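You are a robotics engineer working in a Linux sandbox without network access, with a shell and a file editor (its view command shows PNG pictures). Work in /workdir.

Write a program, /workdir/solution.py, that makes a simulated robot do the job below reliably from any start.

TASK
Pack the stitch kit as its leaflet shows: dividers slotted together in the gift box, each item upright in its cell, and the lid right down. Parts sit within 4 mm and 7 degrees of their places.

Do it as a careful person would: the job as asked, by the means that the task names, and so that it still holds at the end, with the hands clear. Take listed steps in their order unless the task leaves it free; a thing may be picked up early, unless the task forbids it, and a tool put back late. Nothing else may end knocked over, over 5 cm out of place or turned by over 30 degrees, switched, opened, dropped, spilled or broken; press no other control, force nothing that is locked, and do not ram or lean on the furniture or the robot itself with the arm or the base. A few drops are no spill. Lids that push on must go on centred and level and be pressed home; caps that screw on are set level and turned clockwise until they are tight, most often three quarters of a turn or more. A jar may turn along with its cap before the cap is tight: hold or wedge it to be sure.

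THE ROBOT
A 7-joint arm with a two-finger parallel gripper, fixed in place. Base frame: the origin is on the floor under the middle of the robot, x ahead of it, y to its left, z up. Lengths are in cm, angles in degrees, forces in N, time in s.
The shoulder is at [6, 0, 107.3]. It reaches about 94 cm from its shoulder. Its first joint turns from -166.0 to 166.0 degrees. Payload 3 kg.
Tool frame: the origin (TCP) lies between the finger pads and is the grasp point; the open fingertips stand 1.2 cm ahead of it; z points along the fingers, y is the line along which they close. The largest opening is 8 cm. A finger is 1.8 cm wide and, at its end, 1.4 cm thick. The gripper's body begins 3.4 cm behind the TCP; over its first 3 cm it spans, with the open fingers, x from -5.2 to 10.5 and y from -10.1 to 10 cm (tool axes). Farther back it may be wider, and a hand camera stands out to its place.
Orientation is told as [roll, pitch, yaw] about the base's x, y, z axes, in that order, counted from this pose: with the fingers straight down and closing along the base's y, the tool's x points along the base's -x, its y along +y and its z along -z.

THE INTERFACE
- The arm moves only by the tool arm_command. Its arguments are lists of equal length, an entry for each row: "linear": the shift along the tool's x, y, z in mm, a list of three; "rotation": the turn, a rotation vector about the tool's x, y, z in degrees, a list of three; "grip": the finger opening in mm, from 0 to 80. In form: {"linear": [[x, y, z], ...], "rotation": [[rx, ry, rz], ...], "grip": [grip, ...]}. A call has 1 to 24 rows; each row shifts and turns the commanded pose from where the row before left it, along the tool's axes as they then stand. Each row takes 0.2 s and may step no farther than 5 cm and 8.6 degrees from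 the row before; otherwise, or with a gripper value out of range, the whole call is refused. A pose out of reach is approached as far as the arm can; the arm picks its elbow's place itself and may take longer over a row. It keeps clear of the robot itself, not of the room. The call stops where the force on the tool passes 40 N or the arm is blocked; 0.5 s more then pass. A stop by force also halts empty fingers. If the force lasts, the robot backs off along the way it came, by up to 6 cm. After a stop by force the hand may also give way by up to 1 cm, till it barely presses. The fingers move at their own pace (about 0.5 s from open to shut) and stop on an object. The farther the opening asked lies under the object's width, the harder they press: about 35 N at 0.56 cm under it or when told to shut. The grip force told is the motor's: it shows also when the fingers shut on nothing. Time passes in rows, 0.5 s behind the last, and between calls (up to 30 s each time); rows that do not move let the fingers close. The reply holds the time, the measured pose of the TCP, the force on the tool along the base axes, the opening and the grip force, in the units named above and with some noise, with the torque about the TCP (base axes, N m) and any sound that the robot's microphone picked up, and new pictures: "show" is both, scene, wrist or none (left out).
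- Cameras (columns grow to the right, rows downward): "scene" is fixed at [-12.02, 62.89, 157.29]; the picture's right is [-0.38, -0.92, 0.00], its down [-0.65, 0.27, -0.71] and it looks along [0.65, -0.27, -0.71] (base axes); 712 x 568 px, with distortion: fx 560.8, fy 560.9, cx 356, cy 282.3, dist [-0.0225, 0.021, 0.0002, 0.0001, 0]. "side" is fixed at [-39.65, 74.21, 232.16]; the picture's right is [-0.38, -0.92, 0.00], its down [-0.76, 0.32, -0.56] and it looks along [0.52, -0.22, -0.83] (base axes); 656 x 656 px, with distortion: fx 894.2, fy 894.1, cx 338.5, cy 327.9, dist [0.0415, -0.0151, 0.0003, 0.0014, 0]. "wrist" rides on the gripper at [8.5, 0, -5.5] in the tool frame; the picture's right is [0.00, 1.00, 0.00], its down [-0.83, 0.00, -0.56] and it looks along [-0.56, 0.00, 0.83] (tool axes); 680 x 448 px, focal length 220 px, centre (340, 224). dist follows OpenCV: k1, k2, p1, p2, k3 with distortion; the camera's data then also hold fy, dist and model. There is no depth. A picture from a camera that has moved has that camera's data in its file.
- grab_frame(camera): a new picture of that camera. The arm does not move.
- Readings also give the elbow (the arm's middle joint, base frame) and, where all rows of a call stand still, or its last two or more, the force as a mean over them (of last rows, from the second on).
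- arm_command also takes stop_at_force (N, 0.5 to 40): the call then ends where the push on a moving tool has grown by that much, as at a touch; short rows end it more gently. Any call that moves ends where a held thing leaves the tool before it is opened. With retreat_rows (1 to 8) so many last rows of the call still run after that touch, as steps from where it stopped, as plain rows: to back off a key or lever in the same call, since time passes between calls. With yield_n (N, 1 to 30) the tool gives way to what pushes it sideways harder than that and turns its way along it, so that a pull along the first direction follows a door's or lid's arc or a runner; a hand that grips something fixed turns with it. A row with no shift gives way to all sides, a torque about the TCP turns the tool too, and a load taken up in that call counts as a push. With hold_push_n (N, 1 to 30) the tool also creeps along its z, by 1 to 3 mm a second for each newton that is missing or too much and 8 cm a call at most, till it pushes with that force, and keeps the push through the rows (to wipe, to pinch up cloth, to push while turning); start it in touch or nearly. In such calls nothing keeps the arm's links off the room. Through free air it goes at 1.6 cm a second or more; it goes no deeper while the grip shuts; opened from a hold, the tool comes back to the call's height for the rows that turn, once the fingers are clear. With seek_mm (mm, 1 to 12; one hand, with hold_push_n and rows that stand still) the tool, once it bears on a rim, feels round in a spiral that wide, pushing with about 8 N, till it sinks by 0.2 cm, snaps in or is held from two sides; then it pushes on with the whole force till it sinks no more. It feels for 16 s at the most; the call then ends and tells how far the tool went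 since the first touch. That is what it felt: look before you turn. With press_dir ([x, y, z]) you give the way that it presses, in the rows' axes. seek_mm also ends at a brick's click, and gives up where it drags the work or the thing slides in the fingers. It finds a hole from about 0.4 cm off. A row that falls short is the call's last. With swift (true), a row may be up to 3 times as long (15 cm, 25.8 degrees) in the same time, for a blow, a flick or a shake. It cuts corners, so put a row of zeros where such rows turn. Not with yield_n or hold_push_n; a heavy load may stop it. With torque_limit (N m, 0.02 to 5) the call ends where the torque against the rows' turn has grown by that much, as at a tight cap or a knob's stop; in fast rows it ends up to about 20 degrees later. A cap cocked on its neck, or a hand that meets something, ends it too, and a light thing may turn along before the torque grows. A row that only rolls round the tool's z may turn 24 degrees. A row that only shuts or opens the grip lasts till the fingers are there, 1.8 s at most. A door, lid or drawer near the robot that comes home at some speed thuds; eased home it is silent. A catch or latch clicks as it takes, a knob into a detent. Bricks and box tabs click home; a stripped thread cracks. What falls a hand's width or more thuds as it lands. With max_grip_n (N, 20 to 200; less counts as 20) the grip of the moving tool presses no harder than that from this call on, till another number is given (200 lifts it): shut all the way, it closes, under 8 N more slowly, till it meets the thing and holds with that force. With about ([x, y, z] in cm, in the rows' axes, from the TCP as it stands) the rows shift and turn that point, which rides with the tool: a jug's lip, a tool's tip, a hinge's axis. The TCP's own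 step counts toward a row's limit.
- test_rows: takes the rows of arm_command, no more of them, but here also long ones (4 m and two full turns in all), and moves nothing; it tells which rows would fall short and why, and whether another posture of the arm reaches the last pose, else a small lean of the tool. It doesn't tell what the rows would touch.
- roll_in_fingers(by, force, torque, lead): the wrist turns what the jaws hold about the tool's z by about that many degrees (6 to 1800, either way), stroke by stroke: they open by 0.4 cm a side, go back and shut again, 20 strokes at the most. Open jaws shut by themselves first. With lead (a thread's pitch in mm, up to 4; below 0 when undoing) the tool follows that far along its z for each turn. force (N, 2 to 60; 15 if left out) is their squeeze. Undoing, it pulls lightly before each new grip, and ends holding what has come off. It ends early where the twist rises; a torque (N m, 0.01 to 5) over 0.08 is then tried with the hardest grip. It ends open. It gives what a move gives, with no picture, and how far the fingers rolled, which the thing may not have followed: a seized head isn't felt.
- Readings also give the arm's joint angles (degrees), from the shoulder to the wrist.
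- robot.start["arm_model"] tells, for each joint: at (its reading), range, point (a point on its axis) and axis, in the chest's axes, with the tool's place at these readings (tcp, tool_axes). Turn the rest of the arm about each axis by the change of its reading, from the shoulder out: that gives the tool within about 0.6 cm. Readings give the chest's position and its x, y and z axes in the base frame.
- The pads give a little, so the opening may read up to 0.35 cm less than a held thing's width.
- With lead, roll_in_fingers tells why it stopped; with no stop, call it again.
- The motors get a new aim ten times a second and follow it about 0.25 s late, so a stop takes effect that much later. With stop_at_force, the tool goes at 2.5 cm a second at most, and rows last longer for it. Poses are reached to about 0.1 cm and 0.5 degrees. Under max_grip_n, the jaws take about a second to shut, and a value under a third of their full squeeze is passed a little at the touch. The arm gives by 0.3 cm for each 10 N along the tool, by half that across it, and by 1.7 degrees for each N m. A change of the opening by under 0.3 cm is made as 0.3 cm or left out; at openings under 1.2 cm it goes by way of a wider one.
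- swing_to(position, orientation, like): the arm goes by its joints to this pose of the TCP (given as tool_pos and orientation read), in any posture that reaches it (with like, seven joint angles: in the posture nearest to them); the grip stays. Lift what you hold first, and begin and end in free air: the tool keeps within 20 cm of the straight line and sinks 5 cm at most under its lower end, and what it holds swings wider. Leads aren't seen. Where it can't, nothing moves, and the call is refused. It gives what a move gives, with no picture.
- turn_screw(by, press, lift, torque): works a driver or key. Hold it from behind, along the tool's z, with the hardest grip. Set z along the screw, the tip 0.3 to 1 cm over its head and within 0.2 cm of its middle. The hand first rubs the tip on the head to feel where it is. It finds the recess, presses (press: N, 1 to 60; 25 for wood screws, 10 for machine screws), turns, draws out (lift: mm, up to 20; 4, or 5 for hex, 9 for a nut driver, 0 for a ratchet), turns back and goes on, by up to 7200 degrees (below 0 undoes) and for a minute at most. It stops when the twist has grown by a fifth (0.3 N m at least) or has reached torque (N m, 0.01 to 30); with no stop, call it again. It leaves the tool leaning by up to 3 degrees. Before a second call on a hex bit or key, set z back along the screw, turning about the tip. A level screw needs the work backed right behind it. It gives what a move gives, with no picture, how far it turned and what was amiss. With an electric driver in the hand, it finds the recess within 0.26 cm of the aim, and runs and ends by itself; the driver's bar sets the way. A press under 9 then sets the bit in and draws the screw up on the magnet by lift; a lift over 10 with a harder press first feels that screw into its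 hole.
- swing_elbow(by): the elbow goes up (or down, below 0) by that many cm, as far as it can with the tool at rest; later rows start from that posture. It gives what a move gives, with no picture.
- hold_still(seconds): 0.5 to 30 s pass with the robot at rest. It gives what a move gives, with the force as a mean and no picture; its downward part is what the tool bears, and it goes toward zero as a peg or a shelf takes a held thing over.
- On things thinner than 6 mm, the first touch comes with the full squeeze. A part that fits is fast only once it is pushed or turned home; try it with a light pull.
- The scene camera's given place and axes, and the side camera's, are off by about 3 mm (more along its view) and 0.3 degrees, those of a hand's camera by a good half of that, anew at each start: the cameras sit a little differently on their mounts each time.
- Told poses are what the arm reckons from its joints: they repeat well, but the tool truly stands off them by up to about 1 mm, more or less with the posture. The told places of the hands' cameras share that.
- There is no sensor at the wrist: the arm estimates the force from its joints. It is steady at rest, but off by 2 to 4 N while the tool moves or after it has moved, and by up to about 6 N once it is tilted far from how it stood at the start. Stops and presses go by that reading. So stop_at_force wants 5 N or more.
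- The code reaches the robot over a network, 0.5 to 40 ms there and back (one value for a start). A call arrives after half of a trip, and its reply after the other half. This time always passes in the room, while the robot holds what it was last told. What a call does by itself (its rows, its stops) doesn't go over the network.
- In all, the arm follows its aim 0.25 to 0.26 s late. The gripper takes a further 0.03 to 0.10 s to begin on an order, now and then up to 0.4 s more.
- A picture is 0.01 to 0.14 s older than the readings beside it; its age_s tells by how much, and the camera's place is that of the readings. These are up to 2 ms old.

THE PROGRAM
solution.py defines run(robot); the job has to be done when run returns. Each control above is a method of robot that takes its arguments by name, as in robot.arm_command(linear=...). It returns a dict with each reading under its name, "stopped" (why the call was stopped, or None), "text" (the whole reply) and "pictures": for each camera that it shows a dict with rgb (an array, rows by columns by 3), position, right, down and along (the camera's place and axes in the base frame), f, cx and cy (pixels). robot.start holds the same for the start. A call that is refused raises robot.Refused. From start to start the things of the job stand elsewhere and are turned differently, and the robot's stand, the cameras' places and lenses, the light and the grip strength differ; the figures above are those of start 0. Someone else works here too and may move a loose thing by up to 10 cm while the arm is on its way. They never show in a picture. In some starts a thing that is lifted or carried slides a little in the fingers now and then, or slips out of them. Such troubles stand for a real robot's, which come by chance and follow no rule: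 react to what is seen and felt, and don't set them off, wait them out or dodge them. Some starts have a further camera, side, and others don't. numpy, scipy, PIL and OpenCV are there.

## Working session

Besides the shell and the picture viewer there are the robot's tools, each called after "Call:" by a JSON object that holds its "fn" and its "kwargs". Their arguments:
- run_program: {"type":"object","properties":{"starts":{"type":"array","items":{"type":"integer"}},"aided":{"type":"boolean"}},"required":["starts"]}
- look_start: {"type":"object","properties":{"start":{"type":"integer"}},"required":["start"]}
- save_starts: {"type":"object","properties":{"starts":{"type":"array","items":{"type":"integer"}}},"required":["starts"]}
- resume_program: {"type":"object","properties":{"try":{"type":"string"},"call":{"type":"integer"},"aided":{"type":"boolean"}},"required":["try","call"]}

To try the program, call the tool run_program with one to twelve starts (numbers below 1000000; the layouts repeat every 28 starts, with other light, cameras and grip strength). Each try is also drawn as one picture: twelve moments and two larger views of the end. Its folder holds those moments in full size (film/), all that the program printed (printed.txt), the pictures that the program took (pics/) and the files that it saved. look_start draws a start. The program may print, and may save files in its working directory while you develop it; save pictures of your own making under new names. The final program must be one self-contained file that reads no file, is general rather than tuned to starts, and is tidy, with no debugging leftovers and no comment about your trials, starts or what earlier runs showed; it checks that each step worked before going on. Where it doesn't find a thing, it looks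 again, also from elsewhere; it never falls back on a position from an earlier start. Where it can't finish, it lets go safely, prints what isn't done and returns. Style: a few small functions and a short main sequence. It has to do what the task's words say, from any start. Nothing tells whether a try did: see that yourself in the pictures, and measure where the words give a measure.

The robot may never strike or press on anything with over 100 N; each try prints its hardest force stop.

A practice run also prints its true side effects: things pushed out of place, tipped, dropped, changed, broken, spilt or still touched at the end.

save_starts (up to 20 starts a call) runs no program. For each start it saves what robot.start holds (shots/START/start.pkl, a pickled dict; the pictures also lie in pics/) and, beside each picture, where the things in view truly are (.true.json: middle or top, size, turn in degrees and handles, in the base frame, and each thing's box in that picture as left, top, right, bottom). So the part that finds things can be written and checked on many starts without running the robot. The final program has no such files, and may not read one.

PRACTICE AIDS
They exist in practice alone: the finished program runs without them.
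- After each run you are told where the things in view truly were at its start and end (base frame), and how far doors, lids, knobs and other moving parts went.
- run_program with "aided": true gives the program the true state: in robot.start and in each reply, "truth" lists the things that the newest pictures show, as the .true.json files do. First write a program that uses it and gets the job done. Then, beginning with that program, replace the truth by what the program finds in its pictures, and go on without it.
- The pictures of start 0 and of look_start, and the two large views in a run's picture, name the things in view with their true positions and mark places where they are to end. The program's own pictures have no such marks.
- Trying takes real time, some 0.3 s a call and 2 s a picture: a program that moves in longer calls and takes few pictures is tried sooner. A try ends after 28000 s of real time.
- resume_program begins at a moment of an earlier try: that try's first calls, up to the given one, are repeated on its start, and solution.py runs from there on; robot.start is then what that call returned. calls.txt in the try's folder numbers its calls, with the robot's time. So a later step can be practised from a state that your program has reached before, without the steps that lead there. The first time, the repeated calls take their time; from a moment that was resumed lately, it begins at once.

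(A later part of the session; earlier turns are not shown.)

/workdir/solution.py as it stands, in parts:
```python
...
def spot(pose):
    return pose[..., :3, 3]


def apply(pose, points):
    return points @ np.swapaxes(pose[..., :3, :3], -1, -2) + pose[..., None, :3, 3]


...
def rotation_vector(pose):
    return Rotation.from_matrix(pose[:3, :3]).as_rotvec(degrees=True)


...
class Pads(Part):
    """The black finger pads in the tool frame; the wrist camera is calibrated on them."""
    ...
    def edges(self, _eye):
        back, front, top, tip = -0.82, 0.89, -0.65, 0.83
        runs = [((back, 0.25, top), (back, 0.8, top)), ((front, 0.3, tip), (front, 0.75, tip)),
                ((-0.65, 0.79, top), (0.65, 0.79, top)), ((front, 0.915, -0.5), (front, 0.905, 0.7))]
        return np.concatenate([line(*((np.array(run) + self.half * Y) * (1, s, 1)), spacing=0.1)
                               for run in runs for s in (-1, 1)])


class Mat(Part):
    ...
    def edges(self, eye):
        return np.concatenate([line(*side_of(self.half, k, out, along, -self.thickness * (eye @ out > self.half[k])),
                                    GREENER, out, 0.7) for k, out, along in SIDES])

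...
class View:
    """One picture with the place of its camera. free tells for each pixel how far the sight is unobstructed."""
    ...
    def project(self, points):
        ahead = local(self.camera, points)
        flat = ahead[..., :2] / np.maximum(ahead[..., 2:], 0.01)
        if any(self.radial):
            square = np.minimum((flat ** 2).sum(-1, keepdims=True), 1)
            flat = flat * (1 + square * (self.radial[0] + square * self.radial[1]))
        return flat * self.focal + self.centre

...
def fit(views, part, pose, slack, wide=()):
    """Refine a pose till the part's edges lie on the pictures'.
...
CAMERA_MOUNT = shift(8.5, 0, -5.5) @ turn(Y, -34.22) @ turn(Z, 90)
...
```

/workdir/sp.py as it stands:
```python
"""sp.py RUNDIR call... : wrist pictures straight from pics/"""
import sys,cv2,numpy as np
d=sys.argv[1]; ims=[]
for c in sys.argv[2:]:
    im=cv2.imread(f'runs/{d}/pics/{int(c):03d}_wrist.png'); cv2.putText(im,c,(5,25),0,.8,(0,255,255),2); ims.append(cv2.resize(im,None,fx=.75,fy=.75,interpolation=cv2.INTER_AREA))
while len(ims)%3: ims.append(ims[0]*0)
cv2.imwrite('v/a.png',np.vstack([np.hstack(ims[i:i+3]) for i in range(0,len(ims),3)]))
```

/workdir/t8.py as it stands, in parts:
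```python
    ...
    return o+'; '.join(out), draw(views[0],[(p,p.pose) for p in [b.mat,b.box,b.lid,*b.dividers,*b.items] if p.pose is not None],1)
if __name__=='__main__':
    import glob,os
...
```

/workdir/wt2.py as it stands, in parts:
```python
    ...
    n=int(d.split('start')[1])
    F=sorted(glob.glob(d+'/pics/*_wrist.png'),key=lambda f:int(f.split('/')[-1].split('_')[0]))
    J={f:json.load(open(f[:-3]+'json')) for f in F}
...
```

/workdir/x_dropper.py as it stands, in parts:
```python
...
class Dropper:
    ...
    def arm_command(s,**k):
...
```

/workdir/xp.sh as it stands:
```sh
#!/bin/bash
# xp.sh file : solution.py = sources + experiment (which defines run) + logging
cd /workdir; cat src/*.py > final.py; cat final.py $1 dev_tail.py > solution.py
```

Call:
{"fn": "run_program", "kwargs": {"starts": [143,144,145,146,147,148,149,150,151,152,153,154]}}

```text
start 143: the program ran to its end; ended at 607 s after 250 calls; force stops 0; side effects: none; picture: runs/050_start143/film.png
truly, at the start (base frame, cm): teal gift box middle [52.7, 45.6, 77.2], turned -45.0 degrees; long divider middle [43.1, 36.1, 76.4], turned -45.0 degrees; short divider middle [58.7, 26.9, 76.4], turned 45.0 degrees; short divider middle [62.4, 23.2, 76.4], turned 45.0 degrees; short divider middle [66.0, 19.5, 76.4], turned 45.0 degrees; short divider middle [69.7, 15.8, 76.4], turned 45.0 degrees; red thread spool middle [55.5, 30.6, 76.8], turned -112.0 degrees; yellow thread spool middle [44.0, 29.8, 76.8], turned -172.0 degrees; green thread spool middle [31.6, 72.9, 76.8], turned 47.0 degrees; blue thread spool middle [43.8, 65.6, 76.8], turned 46.0 degrees; purple thread spool middle [33.0, 49.4, 76.8], turned -151.0 degrees; black thread spool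 middle [38.0, 70.9, 76.8], turned -90.0 degrees; pink bead pot middle [24.9, 69.4, 76.7], turned -133.0 degrees; brass thimble middle [37.1, 78.5, 76.0], turned 115.0 degrees; orange tape measure middle [17.7, 66.4, 75.7], turned 80.0 degrees; silver pin tin middle [36.0, 37.4, 75.7], turned 124.0 degrees
truly, at the end (base frame, cm): teal gift box middle [52.5, 45.8, 77.2], turned -45.0 degrees; long divider middle [52.6, 45.8, 76.8], turned -45.0 degrees; short divider middle [57.0, 41.2, 76.8], turned 44.0 degrees; short divider middle [48.0, 50.3, 76.8], turned 45.0 degrees; short divider middle [51.0, 47.4, 76.8], turned 45.0 degrees; short divider middle [54.1, 44.3, 76.8], turned 45.0 degrees; red thread spool middle [48.5, 53.9, 77.2], turned -97.0 degrees; yellow thread spool middle [51.4, 50.8, 77.2], turned -172.0 degrees; green thread spool middle [54.5, 47.8, 77.2], turned 17.0 degrees; blue thread spool middle [57.4, 44.8, 77.2], turned 33.0 degrees; purple thread spool middle [60.6, 41.7, 77.2], turned -167.0 degrees; black thread spool middle [56.7, 37.7, 77.2], turned -105.0 degrees; pink bead pot middle [44.5, 50.1, 77.1], turned -163.0 degrees; brass thimble middle [50.6, 43.9, 76.4], turned 103.0 degrees; orange tape measure middle [53.6, 40.8, 76.1], turned 50.0 degrees; silver pin tin middle [47.5, 46.9, 76.1], turned 124.0 degrees
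The kit is packed.

start 144: the program ran to its end; ended at 748 s after 282 calls; force stops 0; side effects: none; picture: runs/050_start144/film.png
truly, at the start (base frame, cm): teal gift box middle [63.3, 27.9, 77.2], turned -45.0 degrees; long divider middle [53.7, 18.4, 76.4], turned -45.0 degrees; short divider middle [69.3, 9.2, 76.4], turned 45.0 degrees; short divider middle [73.0, 5.5, 76.4], turned 45.0 degrees; short divider middle [76.7, 1.8, 76.4], turned 45.0 degrees; short divider middle [80.3, -1.8, 76.4], turned 45.0 degrees; red thread spool middle [56.9, 60.3, 75.4], turned -43.0 degrees; yellow thread spool middle [40.2, 55.6, 76.8], turned -72.0 degrees; green thread spool middle [58.8, 48.8, 76.8], turned 157.0 degrees; blue thread spool middle [68.4, 13.4, 76.8], turned 147.0 degrees; purple thread spool middle [26.9, 45.4, 76.8], turned -138.0 degrees; black thread spool middle [43.4, 51.5, 76.8], turned -7.0 degrees; pink bead pot middle [48.4, 55.4, 76.7], turned -14.0 degrees; brass thimble middle [46.6, 32.5, 76.0], turned -32.0 degrees; orange tape measure middle [41.5, 40.5, 75.7], turned -160.0 degrees; silver pin tin middle [32.7, 46.7, 75.7], turned -172.0 degrees
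truly, at the end (base frame, cm): teal gift box middle [63.0, 28.1, 77.2], turned -45.0 degrees; long divider middle [63.0, 28.1, 76.8], turned -45.0 degrees; short divider middle [67.5, 23.5, 76.8], turned 44.0 degrees; short divider middle [58.4, 32.6, 76.8], turned 45.0 degrees; short divider middle [61.4, 29.6, 76.8], turned 45.0 degrees; short divider middle [64.5, 26.6, 76.8], turned 45.0 degrees; red thread spool middle [58.9, 36.2, 77.2], turned 24.0 degrees; yellow thread spool middle [61.9, 33.0, 77.2], turned -86.0 degrees; green thread spool middle [64.9, 29.9, 77.2], turned 140.0 degrees; blue thread spool middle [68.0, 27.0, 77.2], turned -147.0 degrees; purple thread spool middle [71.0, 24.0, 77.2], turned -119.0 degrees; black thread spool middle [67.2, 20.0, 77.2], turned -21.0 degrees; pink bead pot middle [55.0, 32.3, 77.1], turned -29.0 degrees; brass thimble middle [61.0, 26.2, 76.4], turned -32.0 degrees; orange tape measure middle [64.0, 23.0, 76.1], turned -159.0 degrees; silver pin tin middle [58.0, 29.2, 76.1], turned 173.0 degrees
The kit is packed.

start 145: the program ran to its end; ended at 744 s after 288 calls; force stops 0; side effects: none; picture: runs/050_start145/film.png
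truly, at the start (base frame, cm): teal gift box middle [56.2, 42.1, 77.2], turned -45.0 degrees; long divider middle [46.7, 32.5, 76.4], turned -45.0 degrees; short divider middle [62.2, 23.3, 76.4], turned 45.0 degrees; short divider middle [65.9, 19.7, 76.4], turned 45.0 degrees; short divider middle [69.6, 16.0, 76.4], turned 45.0 degrees; short divider middle [73.3, 12.3, 76.4], turned 45.0 degrees; red thread spool middle [22.1, 62.1, 76.8], turned -28.0 degrees; yellow thread spool middle [33.2, 56.9, 76.8], turned -81.0 degrees; green thread spool middle [16.9, 55.6, 76.8], turned -128.0 degrees; blue thread spool middle [37.3, 65.5, 76.8], turned -23.0 degrees; purple thread spool middle [33.2, 39.5, 76.8], turned 111.0 degrees; black thread spool middle [29.0, 67.0, 76.8], turned 154.0 degrees; pink bead pot middle [42.4, 69.9, 76.7], turned -97.0 degrees; brass thimble middle [34.7, 33.5, 74.8], turned -47.0 degrees; orange tape measure middle [33.9, 73.8, 75.7], turned -11.0 degrees; silver pin tin middle [50.4, 35.0, 75.7], turned 151.0 degrees
truly, at the end (base frame, cm): teal gift box middle [55.9, 42.3, 77.2], turned -45.0 degrees; long divider middle [55.9, 42.3, 76.8], turned -44.0 degrees; short divider middle [51.3, 46.8, 76.8], turned 46.0 degrees; short divider middle [60.5, 37.8, 76.8], turned 45.0 degrees; short divider middle [54.4, 43.8, 76.8], turned 45.0 degrees; short divider middle [57.5, 40.8, 76.8], turned 45.0 degrees; red thread spool middle [51.8, 50.4, 77.2], turned -58.0 degrees; yellow thread spool middle [54.8, 47.2, 77.2], turned -96.0 degrees; green thread spool middle [57.8, 44.3, 77.2], turned -158.0 degrees; blue thread spool middle [61.0, 41.3, 77.2], turned -37.0 degrees; purple thread spool middle [64.0, 38.2, 77.2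], turned 96.0 degrees; black thread spool middle [60.0, 34.2, 77.2], turned 125.0 degrees; pink bead pot middle [47.9, 46.5, 77.1], turned -112.0 degrees; brass thimble middle [54.0, 40.4, 76.4], turned 0.0 degrees; orange tape measure middle [57.0, 37.3, 76.1], turned -41.0 degrees; silver pin tin middle [50.8, 43.4, 76.1], turned 151.0 degrees
The kit is packed.

start 146: the program ran to its end; ended at 433 s after 187 calls; force stops 0; side effects: none; picture: runs/050_start146/film.png
truly, at the start (base frame, cm): teal gift box middle [56.2, 49.1, 77.2], turned -45.0 degrees; long divider middle [46.7, 39.6, 76.4], turned -45.0 degrees; short divider middle [62.2, 30.4, 76.4], turned 45.0 degrees; short divider middle [65.9, 26.7, 76.4], turned 45.0 degrees; short divider middle [69.6, 23.0, 76.4], turned 45.0 degrees; short divider middle [73.3, 19.4, 76.4], turned 45.0 degrees; red thread spool middle [34.2, 79.0, 76.8], turned 126.0 degrees; yellow thread spool middle [34.0, 70.3, 76.8], turned -104.0 degrees; green thread spool middle [41.2, 81.2, 76.8], turned 92.0 degrees; blue thread spool middle [43.6, 50.4, 76.8], turned -43.0 degrees; purple thread spool middle [46.3, 45.0, 76.8], turned 22.0 degrees; black thread spool middle [31.6, 57.8, 76.8], turned -169.0 degrees; pink bead pot middle [38.1, 53.2, 76.7], turned -159.0 degrees; brass thimble middle [48.9, 31.8, 76.0], turned 136.0 degrees; orange tape measure middle [29.9, 51.4, 75.7], turned 1.0 degrees; silver pin tin middle [16.9, 61.3, 75.5], turned -136.0 degrees
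truly, at the end (base frame, cm): teal gift box middle [56.3, 49.1, 77.2], turned -46.0 degrees; long divider middle [56.3, 49.1, 76.8], turned -45.0 degrees; short divider middle [60.9, 44.5, 76.8], turned 44.0 degrees; short divider middle [51.8, 53.7, 76.8], turned 45.0 degrees; short divider middle [57.8, 47.6, 76.8], turned 44.0 degrees; short divider middle [54.8, 50.7, 76.8], turned 44.0 degrees; red thread spool middle [34.2, 79.0, 76.8], turned 126.0 degrees; yellow thread spool middle [34.0, 70.4, 76.8], turned -104.0 degrees; green thread spool middle [41.2, 81.2, 76.8], turned 92.0 degrees; blue thread spool middle [43.6, 50.4, 76.8], turned -43.0 degrees; purple thread spool middle [46.6, 45.4, 76.8], turned 24.0 degrees; black thread spool middle [31.6, 57.8, 76.8], turned -169.0 degrees; pink bead pot middle [38.1, 53.2, 76.7], turned -159.0 degrees; brass thimble middle [48.9, 31.8, 76.0], turned 136.0 degrees; orange tape measure middle [29.9, 51.4, 75.7], turned 1.0 degrees; silver pin tin middle [16.9, 61.3, 75.5], turned -136.0 degrees
Not finished: the purple spool does not go in. Not packed: lid, purple spool, blue spool, green spool, yellow spool, red spool, pin tin, tape measure, thimble, bead pot, black spool, white tin.

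start 147: the program ran to its end; ended at 607 s after 249 calls; force stops 0; side effects: none; picture: runs/050_start147/film.png
truly, at the start (base frame, cm): teal gift box middle [63.3, 42.1, 77.2], turned -45.0 degrees; long divider middle [53.7, 32.5, 76.4], turned -45.0 degrees; short divider middle [69.3, 23.3, 76.4], turned 45.0 degrees; short divider middle [73.0, 19.6, 76.4], turned 45.0 degrees; short divider middle [76.7, 16.0, 76.4], turned 45.0 degrees; short divider middle [80.3, 12.3, 76.4], turned 45.0 degrees; red thread spool middle [47.3, 44.0, 76.8], turned -16.0 degrees; yellow thread spool middle [39.4, 60.3, 76.8], turned 11.0 degrees; green thread spool middle [47.7, 62.9, 76.8], turned 74.0 degrees; blue thread spool middle [60.2, 32.3, 76.8], turned -110.0 degrees; purple thread spool middle [47.5, 74.3, 76.8], turned -19.0 degrees; black thread spool middle [51.7, 55.9, 76.8], turned -94.0 degrees; pink bead pot middle [32.4, 61.8, 76.7], turned -73.0 degrees; brass thimble middle [65.3, 28.6, 76.0], turned -153.0 degrees; orange tape measure middle [34.2, 43.8, 75.4], turned 27.0 degrees; silver pin tin middle [37.5, 71.7, 75.7], turned 26.0 degrees
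truly, at the end (base frame, cm): teal gift box middle [63.2, 42.2, 77.2], turned -46.0 degrees; long divider middle [63.3, 42.2, 76.8], turned -46.0 degrees; short divider middle [58.8, 46.8, 76.8], turned 44.0 degrees; short divider middle [67.8, 37.6, 76.8], turned 44.0 degrees; short divider middle [64.8, 40.6, 76.8], turned 44.0 degrees; short divider middle [61.8, 43.8, 76.8], turned 47.0 degrees; red thread spool middle [59.3, 50.3, 77.2], turned -16.0 degrees; yellow thread spool middle [62.2, 47.2, 77.2], turned -5.0 degrees; green thread spool middle [65.2, 44.1, 77.2], turned 59.0 degrees; blue thread spool middle [68.2, 40.9, 77.2], turned -96.0 degrees; purple thread spool middle [71.2, 37.9, 77.2], turned -38.0 degrees; black thread spool middle [67.2, 34.1, 77.2], turned -95.0 degrees; pink bead pot middle [55.3, 46.5, 77.1], turned -89.0 degrees; brass thimble middle [61.1, 40.2, 76.4], turned -154.0 degrees; orange tape measure middle [64.3, 37.3, 76.1], turned 27.0 degrees; silver pin tin middle [58.2, 43.4, 76.1], turned 11.0 degrees
The kit is packed.

start 148: the program ran to its end; ended at 718 s after 290 calls; force stops 0; side effects: none; picture: runs/050_start148/film.png
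truly, at the start (base frame, cm): teal gift box middle [49.2, 42.1, 77.2], turned -45.0 degrees; long divider middle [39.6, 32.5, 76.4], turned -45.0 degrees; short divider middle [55.2, 23.3, 76.4], turned 45.0 degrees; short divider middle [58.8, 19.6, 76.4], turned 45.0 degrees; short divider middle [62.5, 16.0, 76.4], turned 45.0 degrees; short divider middle [66.2, 12.3, 76.4], turned 45.0 degrees; red thread spool middle [27.3, 63.8, 76.8], turned -46.0 degrees; yellow thread spool middle [19.5, 63.6, 76.8], turned 75.0 degrees; green thread spool middle [18.7, 47.9, 76.8], turned 75.0 degrees; blue thread spool middle [24.5, 68.9, 76.8], turned 18.0 degrees; purple thread spool middle [9.6, 63.6, 75.4], turned 42.0 degrees; black thread spool middle [42.2, 64.8, 76.8], turned 40.0 degrees; pink bead pot middle [42.8, 75.6, 75.5], turned -44.0 degrees; brass thimble middle [54.5, 29.4, 76.0], turned -106.0 degrees; orange tape measure middle [13.6, 54.9, 75.7], turned 1.0 degrees; silver pin tin middle [34.1, 66.5, 75.7], turned -175.0 degrees
truly, at the end (base frame, cm): teal gift box middle [49.1, 42.2, 77.2], turned -45.0 degrees; long divider middle [49.1, 42.2, 76.8], turned -45.0 degrees; short divider middle [44.5, 46.7, 76.8], turned 45.0 degrees; short divider middle [53.7, 37.7, 76.8], turned 45.0 degrees; short divider middle [47.6, 43.6, 76.8], turned 45.0 degrees; short divider middle [50.6, 40.7, 76.8], turned 45.0 degrees; red thread spool middle [45.1, 50.1, 77.2], turned -73.0 degrees; yellow thread spool middle [48.0, 47.2, 77.2], turned 45.0 degrees; green thread spool middle [51.1, 44.0, 77.2], turned 45.0 degrees; blue thread spool middle [54.1, 41.0, 77.2], turned -11.0 degrees; purple thread spool middle [57.1, 38.1, 77.2], turned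 113.0 degrees; black thread spool middle [53.3, 34.0, 77.2], turned 25.0 degrees; pink bead pot middle [41.1, 46.3, 77.1], turned -128.0 degrees; brass thimble middle [47.2, 40.2, 76.4], turned -16.0 degrees; orange tape measure middle [50.2, 37.2, 76.1], turned -29.0 degrees; silver pin tin middle [44.0, 43.2, 76.1], turned 171.0 degrees
The kit is packed.

start 149: the program ran to its end; ended at 609 s after 253 calls; force stops 0; side effects: none; picture: runs/050_start149/film.png
truly, at the start (base frame, cm): teal gift box middle [52.7, 45.6, 77.2], turned -45.0 degrees; long divider middle [43.1, 36.1, 76.4], turned -45.0 degrees; short divider middle [58.7, 26.9, 76.4], turned 45.0 degrees; short divider middle [62.4, 23.2, 76.4], turned 45.0 degrees; short divider middle [66.0, 19.5, 76.4], turned 45.0 degrees; short divider middle [69.7, 15.8, 76.4], turned 45.0 degrees; red thread spool middle [17.6, 66.4, 76.8], turned -95.0 degrees; yellow thread spool middle [34.3, 61.9, 76.8], turned -66.0 degrees; green thread spool middle [35.1, 37.2, 76.8], turned 12.0 degrees; blue thread spool middle [20.9, 56.1, 76.8], turned 45.0 degrees; purple thread spool middle [42.2, 70.3, 76.8], turned 161.0 degrees; black thread spool middle [35.9, 72.0, 76.8], turned -37.0 degrees; pink bead pot middle [31.8, 77.9, 76.7], turned 113.0 degrees; brass thimble middle [22.3, 60.0, 76.0], turned -38.0 degrees; orange tape measure middle [24.7, 49.4, 75.7], turned 136.0 degrees; silver pin tin middle [11.9, 59.3, 75.5], turned -152.0 degrees
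truly, at the end (base frame, cm): teal gift box middle [52.3, 46.3, 77.2], turned -45.0 degrees; long divider middle [52.4, 46.2, 76.8], turned -45.0 degrees; short divider middle [53.9, 44.7, 76.8], turned -135.0 degrees; short divider middle [56.9, 41.6, 76.8], turned 45.0 degrees; short divider middle [50.8, 47.7, 76.8], turned 45.0 degrees; short divider middle [47.8, 50.7, 76.8], turned 45.0 degrees; red thread spool middle [48.1, 54.2, 77.2], turned -125.0 degrees; yellow thread spool middle [51.2, 51.2, 77.2], turned -81.0 degrees; green thread spool middle [54.3, 48.2, 77.2], turned 12.0 degrees; blue thread spool middle [57.3, 45.2, 77.2], turned 14.0 degrees; purple thread spool middle [60.4, 42.2, 77.2], turned 146.0 degrees; black thread spool middle [56.6, 38.3, 77.2], turned -53.0 degrees; pink bead pot middle [44.4, 50.4, 77.1], turned 83.0 degrees; brass thimble middle [50.3, 44.3, 76.4], turned -67.0 degrees; orange tape measure middle [53.4, 41.3, 76.1], turned 106.0 degrees; silver pin tin middle [47.3, 47.1, 76.1], turned -155.0 degrees
The kit is packed.

start 150: the program ran to its end; ended at 697 s after 258 calls; force stops 0; side effects: none; picture: runs/050_start150/film.png
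truly, at the start (base frame, cm): teal gift box middle [59.8, 38.5, 77.2], turned -45.0 degrees; long divider middle [50.2, 29.0, 76.4], turned -45.0 degrees; short divider middle [65.8, 19.8, 76.4], turned 45.0 degrees; short divider middle [69.4, 16.1, 76.4], turned 45.0 degrees; short divider middle [73.1, 12.4, 76.4], turned 45.0 degrees; short divider middle [76.8, 8.8, 76.4], turned 45.0 degrees; red thread spool middle [28.7, 58.3, 76.8], turned 143.0 degrees; yellow thread spool middle [31.1, 65.8, 76.8], turned 12.0 degrees; green thread spool middle [51.1, 64.1, 76.8], turned 136.0 degrees; blue thread spool middle [38.0, 68.8, 76.8], turned -76.0 degrees; purple thread spool middle [49.5, 52.7, 76.8], turned 149.0 degrees; black thread spool middle [42.6, 45.2, 76.8], turned 149.0 degrees; pink bead pot middle [43.1, 29.5, 76.7], turned 57.0 degrees; brass thimble middle [41.3, 50.6, 76.0], turned 65.0 degrees; orange tape measure middle [22.4, 52.0, 75.7], turned -81.0 degrees; silver pin tin middle [49.1, 72.0, 75.5], turned 142.0 degrees
truly, at the end (base frame, cm): teal gift box middle [59.9, 38.7, 77.2], turned -45.0 degrees; long divider middle [59.9, 38.7, 76.8], turned -45.0 degrees; short divider middle [55.4, 43.3, 76.8], turned 45.0 degrees; short divider middle [61.5, 37.2, 76.8], turned 45.0 degrees; short divider middle [58.5, 40.3, 76.8], turned 45.0 degrees; short divider middle [64.6, 34.1, 76.8], turned 45.0 degrees; red thread spool middle [55.8, 46.8, 77.2], turned 114.0 degrees; yellow thread spool middle [58.8, 43.7, 77.2], turned -17.0 degrees; green thread spool middle [61.9, 40.6, 77.2], turned 122.0 degrees; blue thread spool middle [64.9, 37.5, 77.2], turned -90.0 degrees; purple thread spool middle [67.9, 34.6, 77.2], turned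 150.0 degrees; black thread spool middle [64.1, 30.6, 77.2], turned 149.0 degrees; pink bead pot middle [51.9, 42.9, 77.1], turned 57.0 degrees; brass thimble middle [58.0, 36.6, 76.4], turned 51.0 degrees; orange tape measure middle [61.0, 33.6, 76.1], turned -111.0 degrees; silver pin tin middle [54.9, 39.8, 76.1], turned -38.0 degrees
The kit is packed.

start 151: the program ran to its end; ended at 618 s after 244 calls; force stops 0; side effects: none; picture: runs/050_start151/film.png
truly, at the start (base frame, cm): teal gift box middle [63.3, 35.0, 77.2], turned -45.0 degrees; long divider middle [53.7, 25.4, 76.4], turned -45.0 degrees; short divider middle [69.3, 16.2, 76.4], turned 45.0 degrees; short divider middle [73.0, 12.6, 76.4], turned 45.0 degrees; short divider middle [76.7, 8.9, 76.4], turned 45.0 degrees; short divider middle [80.3, 5.2, 76.4], turned 45.0 degrees; red thread spool middle [48.1, 68.4, 76.8], turned 17.0 degrees; yellow thread spool middle [55.7, 17.9, 76.8], turned 150.0 degrees; green thread spool middle [43.2, 49.7, 76.8], turned -131.0 degrees; blue thread spool middle [48.5, 60.5, 76.8], turned 172.0 degrees; purple thread spool middle [47.5, 38.2, 76.8], turned 143.0 degrees; black thread spool middle [38.8, 64.1, 76.8], turned 12.0 degrees; pink bead pot middle [78.4, 35.3, 76.7], turned -26.0 degrees; brass thimble middle [44.3, 28.3, 76.0], turned 87.0 degrees; orange tape measure middle [34.3, 57.5, 75.7], turned -179.0 degrees; silver pin tin middle [54.0, 55.9, 75.7], turned 137.0 degrees
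truly, at the end (base frame, cm): teal gift box middle [63.3, 35.3, 77.2], turned -45.0 degrees; long divider middle [63.3, 35.3, 76.8], turned -45.0 degrees; short divider middle [64.8, 33.8, 76.8], turned 45.0 degrees; short divider middle [58.7, 39.9, 76.8], turned 45.0 degrees; short divider middle [61.8, 36.8, 76.8], turned 45.0 degrees; short divider middle [67.8, 30.8, 76.8], turned 45.0 degrees; red thread spool middle [59.2, 43.5, 77.2], turned 2.0 degrees; yellow thread spool middle [62.3, 40.2, 77.2], turned -180.0 degrees; green thread spool middle [65.3, 37.3, 77.2], turned -146.0 degrees; blue thread spool middle [68.3, 34.2, 77.2], turned 157.0 degrees; purple thread spool middle [71.4, 31.3, 77.2], turned 146.0 degrees; black thread spool middle [67.4, 27.3, 77.2], turned -3.0 degrees; pink bead pot middle [55.4, 39.6, 77.1], turned -11.0 degrees; brass thimble middle [61.4, 33.4, 76.4], turned 102.0 degrees; orange tape measure middle [64.4, 30.4, 76.1], turned 172.0 degrees; silver pin tin middle [58.2, 36.4, 76.1], turned 137.0 degrees
The kit is packed.

start 152: the program ran to its end; ended at 623 s after 245 calls; force stops 0; side effects: none; picture: runs/050_start152/film.png
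truly, at the start (base frame, cm): teal gift box middle [66.8, 38.5, 77.2], turned -45.0 degrees; long divider middle [57.0, 28.5, 76.4], turned -44.0 degrees; short divider middle [72.7, 19.5, 76.4], turned 46.0 degrees; short divider middle [76.4, 15.8, 76.4], turned 46.0 degrees; short divider middle [80.1, 12.2, 76.4], turned 46.0 degrees; short divider middle [83.8, 8.6, 76.4], turned 46.0 degrees; red thread spool middle [66.4, 27.3, 76.8], turned 126.0 degrees; yellow thread spool middle [40.3, 56.5, 76.8], turned 172.0 degrees; green thread spool middle [59.5, 58.4, 76.8], turned 85.0 degrees; blue thread spool middle [47.1, 45.4, 76.8], turned 72.0 degrees; purple thread spool middle [28.5, 53.7, 76.8], turned -141.0 degrees; black thread spool middle [51.0, 67.8, 76.8], turned 164.0 degrees; pink bead pot middle [36.4, 63.0, 76.7], turned -9.0 degrees; brass thimble middle [53.7, 51.2, 76.0], turned -139.0 degrees; orange tape measure middle [43.5, 49.9, 75.7], turned 107.0 degrees; silver pin tin middle [39.3, 42.9, 75.7], turned -159.0 degrees
truly, at the end (base frame, cm): teal gift box middle [66.8, 38.5, 77.2], turned -45.0 degrees; long divider middle [66.8, 38.5, 76.8], turned -45.0 degrees; short divider middle [62.3, 43.2, 76.8], turned 45.0 degrees; short divider middle [71.4, 33.9, 76.8], turned 44.0 degrees; short divider middle [65.3, 40.1, 76.8], turned 44.0 degrees; short divider middle [68.4, 37.0, 76.8], turned 44.0 degrees; red thread spool middle [62.8, 46.6, 77.2], turned 142.0 degrees; yellow thread spool middle [65.8, 43.5, 77.2], turned 157.0 degrees; green thread spool middle [68.8, 40.5, 77.2], turned 85.0 degrees; blue thread spool middle [71.8, 37.4, 77.2], turned 73.0 degrees; purple thread spool middle [74.9, 34.3, 77.2], turned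 -171.0 degrees; black thread spool middle [70.8, 30.5, 77.2], turned 149.0 degrees; pink bead pot middle [58.8, 42.8, 77.1], turned -24.0 degrees; brass thimble middle [64.9, 36.6, 76.4], turned -132.0 degrees; orange tape measure middle [67.9, 33.5, 76.1], turned 92.0 degrees; silver pin tin middle [61.8, 39.6, 76.1], turned -174.0 degrees
The kit is packed.

start 153: the program ran to its end; ended at 596 s after 243 calls; force stops 0; side effects: none; picture: runs/050_start153/film.png
truly, at the start (base frame, cm): teal gift box middle [63.3, 35.0, 77.2], turned -45.0 degrees; long divider middle [53.4, 25.1, 76.4], turned -45.0 degrees; short divider middle [68.9, 15.9, 76.4], turned 45.0 degrees; short divider middle [72.6, 12.2, 76.4], turned 45.0 degrees; short divider middle [76.3, 8.5, 76.4], turned 45.0 degrees; short divider middle [79.9, 4.8, 76.4], turned 45.0 degrees; red thread spool middle [50.1, 68.1, 76.8], turned 165.0 degrees; yellow thread spool middle [53.3, 57.3, 76.8], turned -86.0 degrees; green thread spool middle [39.7, 53.5, 76.8], turned 164.0 degrees; blue thread spool middle [44.0, 63.9, 76.8], turned 43.0 degrees; purple thread spool middle [23.1, 51.1, 76.8], turned -114.0 degrees; black thread spool middle [78.9, 37.3, 76.8], turned 122.0 degrees; pink bead pot middle [34.7, 39.7, 76.7], turned -141.0 degrees; brass thimble middle [39.9, 32.1, 76.0], turned 165.0 degrees; orange tape measure middle [35.9, 59.7, 75.7], turned -161.0 degrees; silver pin tin middle [52.0, 49.0, 75.7], turned -82.0 degrees
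truly, at the end (base frame, cm): teal gift box middle [63.1, 35.4, 77.2], turned -45.0 degrees; long divider middle [63.2, 35.3, 76.8], turned -45.0 degrees; short divider middle [64.7, 33.8, 76.8], turned 44.0 degrees; short divider middle [67.7, 30.8, 76.8], turned 44.0 degrees; short divider middle [61.7, 36.9, 76.8], turned 45.0 degrees; short divider middle [58.6, 39.9, 76.8], turned 45.0 degrees; red thread spool middle [59.1, 43.4, 77.2], turned 150.0 degrees; yellow thread spool middle [62.1, 40.4, 77.2], turned -86.0 degrees; green thread spool middle [65.2, 37.3, 77.2], turned 149.0 degrees; blue thread spool middle [68.1, 34.3, 77.2], turned 28.0 degrees; purple thread spool middle [71.1, 31.2, 77.2], turned -144.0 degrees; black thread spool middle [67.1, 27.2, 77.2], turned 137.0 degrees; pink bead pot middle [55.2, 39.6, 77.1], turned -152.0 degrees; brass thimble middle [61.1, 33.3, 76.4], turned 166.0 degrees; orange tape measure middle [64.2, 30.3, 76.1], turned -176.0 degrees; silver pin tin middle [58.0, 36.4, 76.1], turned -82.0 degrees
The kit is packed.

start 154: the program ran to its end; ended at 638 s after 254 calls; force stops 0; side effects: none; picture: runs/050_start154/film.png
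truly, at the start (base frame, cm): teal gift box middle [63.3, 35.0, 77.2], turned -45.0 degrees; long divider middle [53.7, 25.4, 76.4], turned -45.0 degrees; short divider middle [69.3, 16.2, 76.4], turned 45.0 degrees; short divider middle [73.0, 12.6, 76.4], turned 45.0 degrees; short divider middle [76.7, 8.9, 76.4], turned 45.0 degrees; short divider middle [80.3, 5.2, 76.4], turned 45.0 degrees; red thread spool middle [34.4, 39.4, 76.8], turned -31.0 degrees; yellow thread spool middle [22.9, 55.8, 75.4], turned -140.0 degrees; green thread spool middle [38.4, 59.9, 76.8], turned 20.0 degrees; blue thread spool middle [31.6, 53.0, 76.8], turned 94.0 degrees; purple thread spool middle [37.5, 43.0, 76.8], turned 121.0 degrees; black thread spool middle [28.9, 45.1, 76.8], turned -47.0 degrees; pink bead pot middle [60.7, 26.0, 76.7], turned -121.0 degrees; brass thimble middle [45.4, 36.2, 76.0], turned 82.0 degrees; orange tape measure middle [46.8, 65.3, 75.7], turned -129.0 degrees; silver pin tin middle [54.5, 65.6, 75.7], turned -51.0 degrees
truly, at the end (base frame, cm): teal gift box middle [63.2, 35.2, 77.2], turned -45.0 degrees; long divider middle [63.3, 35.2, 76.8], turned -45.0 degrees; short divider middle [64.8, 33.6, 76.8], turned 44.0 degrees; short divider middle [67.7, 30.6, 76.8], turned 44.0 degrees; short divider middle [61.8, 36.7, 76.8], turned 45.0 degrees; short divider middle [58.7, 39.8, 76.8], turned 45.0 degrees; red thread spool middle [58.9, 43.4, 77.2], turned -47.0 degrees; yellow thread spool middle [62.1, 40.2, 77.2], turned 104.0 degrees; green thread spool middle [65.2, 37.1, 77.2], turned 5.0 degrees; blue thread spool middle [68.2, 34.0, 77.2], turned 79.0 degrees; purple thread spool middle [71.2, 31.0, 77.2], turned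 106.0 degrees; black thread spool middle [67.3, 27.1, 77.2], turned -58.0 degrees; pink bead pot middle [55.2, 39.5, 77.1], turned -105.0 degrees; brass thimble middle [61.3, 33.2, 76.4], turned 83.0 degrees; orange tape measure middle [64.2, 30.2, 76.1], turned -143.0 degrees; silver pin tin middle [58.1, 36.3, 76.1], turned -60.0 degrees
The kit is packed.
```

```bash
cd /workdir && ls runs/050_start146/pics/*wrist.png | sed 's/.*\///; s/_wrist.png//' | tr '\n' ' '; echo; for f in $(ls runs/050_start146/pics/*wrist.json | tail -24); do echo $(basename $f _wrist.json) $(cut -c14-120 $f); done; tail -85 runs/050_start146/calls.txt | awk '{printf "%s:%s ", $1,$2}'
```

```text
000 003 006 008 010 011 013 014 016 017 019 026 030 038 039 041 042 049 053 060 064 065 067 073 077 086 087 093 097 106 107 113 117 126 127 134 141 147 154 161 167 174 181 187 194 195 201 203 209 216 
087 [65.61, 18.87, 90.03], "right": [-0.7048, 0.7093, -0.008], "down": [0.5824, 0.585, 0.5645], "along": [0.405
093 [55.58, 42.07, 93.73], "right": [-0.918, 0.3967, 0.0023], "down": [0.3285, 0.757, 0.5649], "along": [0.2223
097 [53.65, 43.37, 87.96], "right": [-0.7007, 0.7135, -0.0031], "down": [0.5882, 0.5801, 0.5635], "along": [0.4
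106 [58.52, 48.23, 91.47], "right": [-1.0, 0.0099, 0.0008], "down": [0.0086, 0.826, 0.5637], "along": [0.0049,
107 [69.23, 15.17, 89.8], "right": [-0.7036, 0.7106, -0.0044], "down": [0.5854, 0.5831, 0.5632], "along": [0.40
113 [52.49, 45.2, 93.4], "right": [-0.9169, 0.3992, -0.002], "down": [0.3279, 0.7561, 0.5664], "along": [0.2276
117 [50.73, 46.46, 87.75], "right": [-0.7009, 0.7133, -0.0017], "down": [0.5908, 0.5819, 0.5587], "along": [0.3
126 [55.64, 51.26, 91.56], "right": [-0.9999, 0.0126, 0.0051], "down": [0.0133, 0.8278, 0.5609], "along": [0.00
127 [40.41, 38.99, 91.54], "right": [-0.7052, 0.709, 0.005], "down": [0.5877, 0.5807, 0.5633], "along": [0.3965
134 [40.28, 38.9, 91.47], "right": [-0.698, 0.7161, -0.0018], "down": [0.5919, 0.5784, 0.5613], "along": [0.402
141 [40.33, 38.9, 91.44], "right": [-0.6979, 0.7162, -0.0018], "down": [0.5916, 0.578, 0.5621], "along": [0.403
147 [40.29, 39.16, 91.45], "right": [-0.6979, 0.7162, -0.0019], "down": [0.5913, 0.5777, 0.5626], "along": [0.4
154 [40.3, 39.19, 91.42], "right": [-0.6979, 0.7162, -0.0018], "down": [0.5912, 0.5776, 0.5629], "along": [0.40
161 [40.3, 39.23, 91.48], "right": [-0.6977, 0.7163, -0.0014], "down": [0.592, 0.5778, 0.5618], "along": [0.403
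167 [40.31, 39.21, 91.47], "right": [-0.6976, 0.7164, -0.0014], "down": [0.5916, 0.5772, 0.563], "along": [0.40
174 [40.34, 39.24, 91.43], "right": [-0.6975, 0.7165, -0.001], "down": [0.5917, 0.5769, 0.5632], "along": [0.40
181 [40.33, 39.26, 91.48], "right": [-0.6975, 0.7165, -0.001], "down": [0.5918, 0.577, 0.563], "along": [0.404,
187 [40.38, 39.28, 91.44], "right": [-0.6979, 0.7162, -0.0013], "down": [0.5924, 0.5783, 0.561], "along": [0.40
194 [40.37, 39.2, 91.36], "right": [-0.698, 0.716, -0.0013], "down": [0.5923, 0.5784, 0.561], "along": [0.4024,
195 [45.14, 43.71, 91.42], "right": [-0.6983, 0.7158, -0.0007], "down": [0.5923, 0.5782, 0.5612], "along": [0.4
201 [40.72, 38.99, 91.4], "right": [-0.6982, 0.716, -0.0011], "down": [0.5923, 0.5785, 0.5607], "along": [0.402
203 [45.44, 43.48, 91.47], "right": [-0.6983, 0.7158, -0.0007], "down": [0.5924, 0.5785, 0.5607], "along": [0.4
209 [40.56, 39.48, 91.47], "right": [-0.6982, 0.7159, -0.0007], "down": [0.5923, 0.5783, 0.561], "along": [0.40
216 [40.55, 39.48, 91.4], "right": [-0.6982, 0.7158, -0.0008], "down": [0.5922, 0.5782, 0.5614], "along": [0.40
103:270.6 104:272.0 105:273.3 106:274.4 107:276.7 108:278.8 109:282.1 110:283.5 111:284.8 112:285.9 113:288.3 114:290.5 115:293.9 116:295.2 117:296.5 118:297.7 119:300.0 120:302.1 121:305.5 122:306.8 123:308.1 124:309.3 125:311.5 126:313.8 127:317.1 128:318.5 129:320.2 130:321.3 131:323.6 132:325.7 133:329.0 134:330.3 135:331.7 136:332.8 137:334.9 138:337.0 139:340.3 140:341.7 141:343.0 142:344.1 143:346.4 144:348.7 145:352.0 146:353.4 147:354.7 148:355.9 149:358.4 150:360.4 151:363.8 152:365.1 153:366.4 154:367.6 155:369.7 156:371.8 157:375.1 158:376.4 159:377.8 160:378.9 161:381.1 162:383.1 163:385.9 164:389.3 165:390.6 166:391.9 167:393.1 168:395.7 169:397.9 170:401.1 171:404.4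 172:405.8 173:407.1 174:408.2 175:410.6 176:412.7 177:416.0 178:417.4 179:418.7 180:419.8 181:422.4 182:424.6 183:427.9 184:429.2 185:430.6 186:431.7 187:433.1 
```

View /workdir/runs/050_start146/film.png

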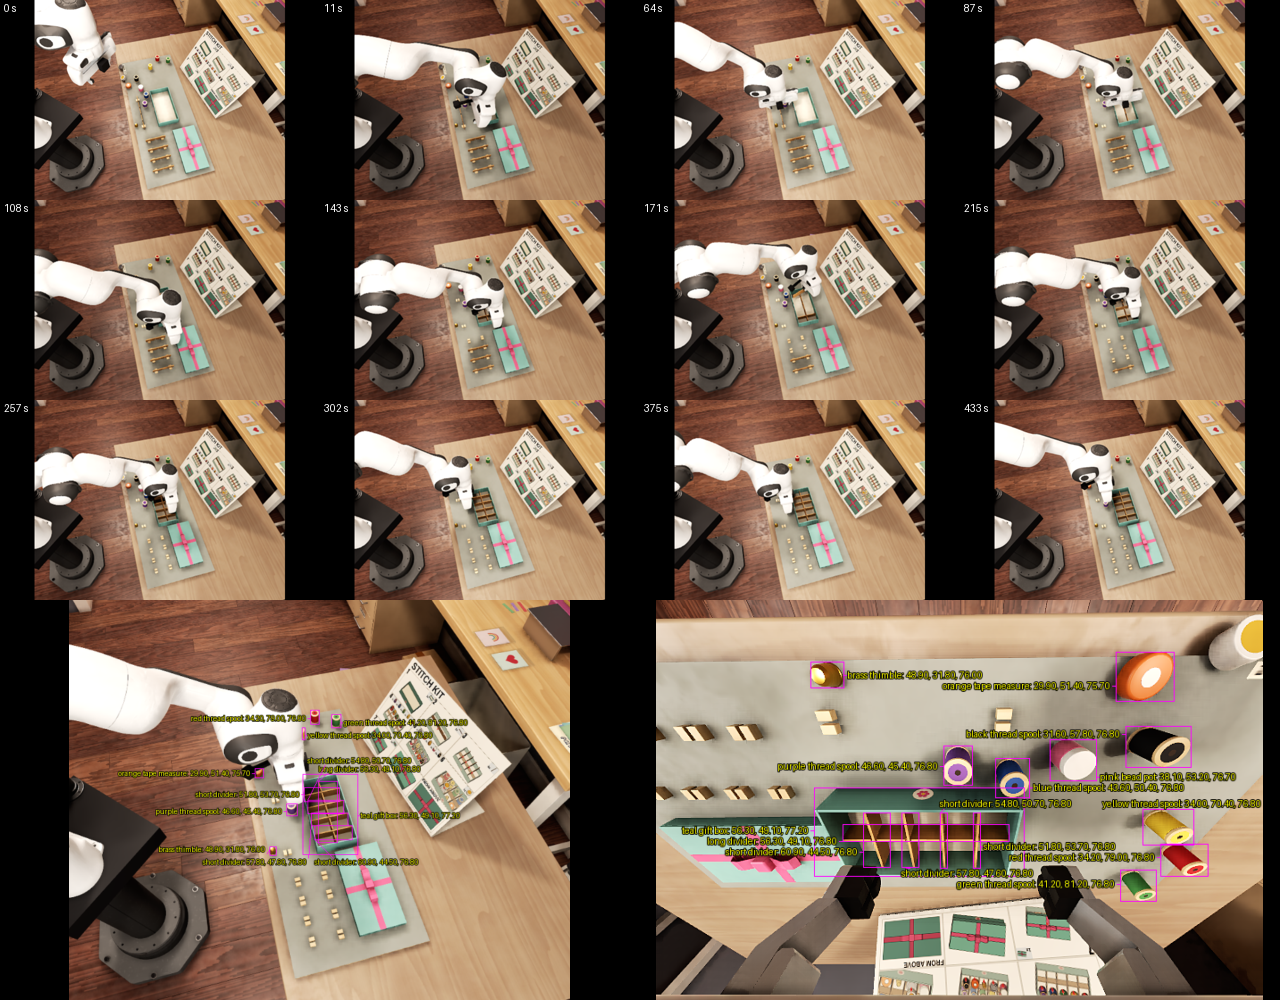

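```bash
cd /workdir && python3 sp.py 050_start146 127 134 141 194 195 216 && cat > x_p.py <<'EOF'


def run(robot):
    r = robot.start
    print({k: r[k] for k in ('tool_pos','orientation','gripper_width','finger_force','ft_force','stopped')})
    r = robot.arm_command(linear=[[0,0,0]]*3, rotation=[[0,0,0]]*3, grip=[0]*3, show="wrist"); print(r['text'][:700])
    for i in range(3):
        r = robot.arm_command(linear=[[0,0,0]]*3, rotation=[[0,0,0]]*3, grip=[0]*3, show="wrist")
        print({k: r[k] for k in ('tool_pos','gripper_width','finger_force','ft_force','stopped')})
EOF
./xp.sh x_p.py
```

```text
(no output)
```

View /workdir/v/a.png

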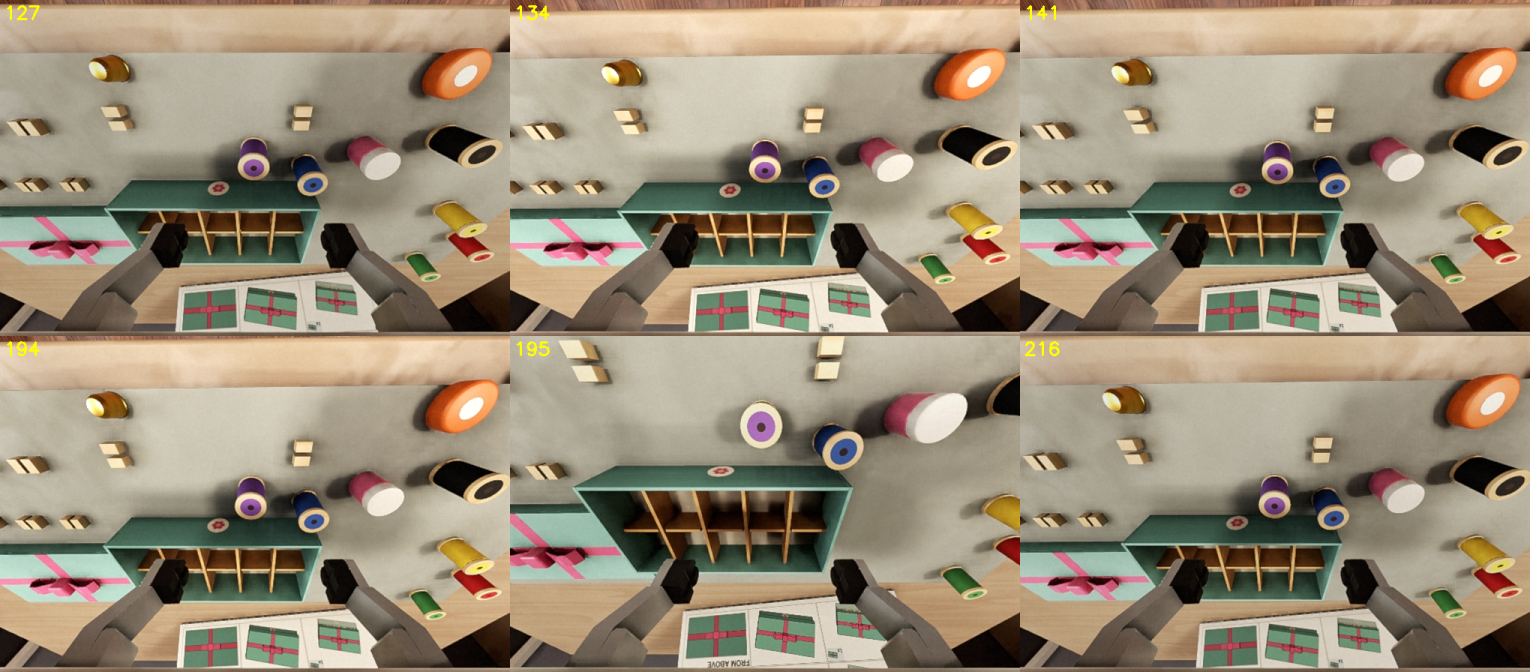

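Call:
{"fn": "resume_program", "kwargs": {"try": "050_start146", "call": 109}}

```text
start 146: the program ran to its end; ended at 287 s after 4 calls; force stops 0; side effects: none; picture: runs/051_start146/film.png
truly, at the start (base frame, cm): teal gift box middle [56.2, 49.1, 77.2], turned -45.0 degrees; long divider middle [46.7, 39.6, 76.4], turned -45.0 degrees; short divider middle [62.2, 30.4, 76.4], turned 45.0 degrees; short divider middle [65.9, 26.7, 76.4], turned 45.0 degrees; short divider middle [69.6, 23.0, 76.4], turned 45.0 degrees; short divider middle [73.3, 19.4, 76.4], turned 45.0 degrees; red thread spool middle [34.2, 79.0, 76.8], turned 126.0 degrees; yellow thread spool middle [34.0, 70.3, 76.8], turned -104.0 degrees; green thread spool middle [41.2, 81.2, 76.8], turned 92.0 degrees; blue thread spool middle [43.6, 50.4, 76.8], turned -43.0 degrees; purple thread spool middle [46.3, 45.0, 76.8], turned 22.0 degrees; black thread spool middle [31.6, 57.8, 76.8], turned -169.0 degrees; pink bead pot middle [38.1, 53.2, 76.7], turned -159.0 degrees; brass thimble middle [48.9, 31.8, 76.0], turned 136.0 degrees; orange tape measure middle [29.9, 51.4, 75.7], turned 1.0 degrees; silver pin tin middle [16.9, 61.3, 75.5], turned -136.0 degrees
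truly, at the end (base frame, cm): teal gift box middle [56.3, 49.1, 77.2], turned -46.0 degrees; long divider middle [56.3, 49.1, 76.8], turned -45.0 degrees; short divider middle [60.9, 44.5, 76.8], turned 44.0 degrees; short divider middle [51.8, 53.7, 76.8], turned 45.0 degrees; short divider middle [57.8, 47.6, 76.8], turned 44.0 degrees; short divider middle [54.8, 50.7, 76.8], turned 44.0 degrees; red thread spool middle [34.2, 79.0, 76.8], turned 126.0 degrees; yellow thread spool middle [34.0, 70.4, 76.8], turned -104.0 degrees; green thread spool middle [41.2, 81.2, 76.8], turned 92.0 degrees; blue thread spool middle [43.6, 50.4, 76.8], turned -43.0 degrees; purple thread spool middle [46.3, 45.2, 76.8], turned 20.0 degrees; black thread spool middle [31.6, 57.8, 76.8], turned -169.0 degrees; pink bead pot middle [38.1, 53.2, 76.7], turned -159.0 degrees; brass thimble middle [48.9, 31.8, 76.0], turned 136.0 degrees; orange tape measure middle [29.9, 51.4, 75.7], turned 1.0 degrees; silver pin tin middle [16.9, 61.3, 75.5], turned -136.0 degrees
{'tool_pos': [46.32, 44.86, 79.92], 'orientation': [-0.1, 0.0, 44.4], 'gripper_width': 3.61, 'finger_force': 0.0, 'ft_force': [2.1, 0.1, 0.5], 'stopped': None}
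t: 283.5
tool_pos: [46.32, 44.86, 79.92]
orientation: [-0.1, 0.0, 44.4]
ft_force: [1.8, -0.2, -0.5]
mean force: [2.09, -0.21, -0.01]
moment: [0.09, 0.57, 0.32]
gripper_width: 0.0
finger_force: 26.5
joint angles: [38.0, 34.2, 9.9, 114.6, -10.7, 32.0, 10.9]
elbow: [24.41, 16.21, 128.89]
joints allow a turn about the tool's z of: [150.0, -250.0]
chest position: [-0.0, 0.01, 107.29]
chest axes: [[1.0, 0.0, 0.0], [0.0, 1.0, 0.0], [0.0, 0.0, 1.0]]
{'tool_pos': [46.32, 44.86, 79.92], 'gripper_width': 0.0, 'finger_force': 26.9, 'ft_force': [2.1, -0.1, -0.4], 'stopped': None}
{'tool_pos': [46.32, 44.86, 79.92], 'gripper_width': 0.0, 'finger_force': 26.3, 'ft_force': [2.2, -0.2, -0.5], 'stopped': None}
{'tool_pos': [46.32, 44.86, 79.92], 'gripper_width': 0.0, 'finger_force': 27.1, 'ft_force': [2.0, -0.3, -0.7], 'stopped': None}
```

```bash
cd /workdir && cp old/final_050.py solution.py && cat > t62.py <<'EOF'
import sys, json, glob, cv2, numpy as np
from solution import *
def load(d,n,cam='wrist'):
    f=f'runs/{d}/pics/{n:03d}_{cam}'; return dict(json.load(open(f+'.json')),rgb=cv2.imread(f+'.png')[...,::-1])
if __name__=='__main__':
    ims=[]
    for n in (3,6,8):
        p=load('050_start146',n); v=View(p,CAMERA_MOUNT)
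        s,P=fit([v],Pads(7.99),np.eye(4),(0.3,0.3,0.3,0.1,0.1,0.15),(12,9))
        print(n,p['position'],round(s,2),np.round(spot(P),2),np.round(rotation_vector(P),2),p['f'])
        im=cv2.resize(p['rgb'][270:380,170:510,::-1],None,fx=4,fy=4,interpolation=cv2.INTER_CUBIC)
        for Q,c in ((np.eye(4),(255,0,0)),(P,(0,255,255))):
            for q in v.project(apply(Q,Pads(7.99).edges(0)[:,0])): cv2.circle(im,tuple(((q-(170,270)+.5)*4).astype(int).tolist()),1,c,-1)
        ims.append(im)
    cv2.imwrite('v/a.png',np.vstack(ims))
EOF
export OMP_NUM_THREADS=1 OPENBLAS_NUM_THREADS=1; python3 t62.py
```

```text
3 [46.02, 38.76, 104.72] 0.23 [ 0.06 -0.02  0.21] [-0.   -0.    0.01] 219.9
6 [37.54, 47.2, 104.71] 0.35 [ 0.07 -0.02 -0.22] [-0.01 -0.    0.01] 219.9
8 [54.51, 30.25, 104.75] 0.28 [ 0.07 -0.02  0.01] [-0. -0.  0.] 219.9
```

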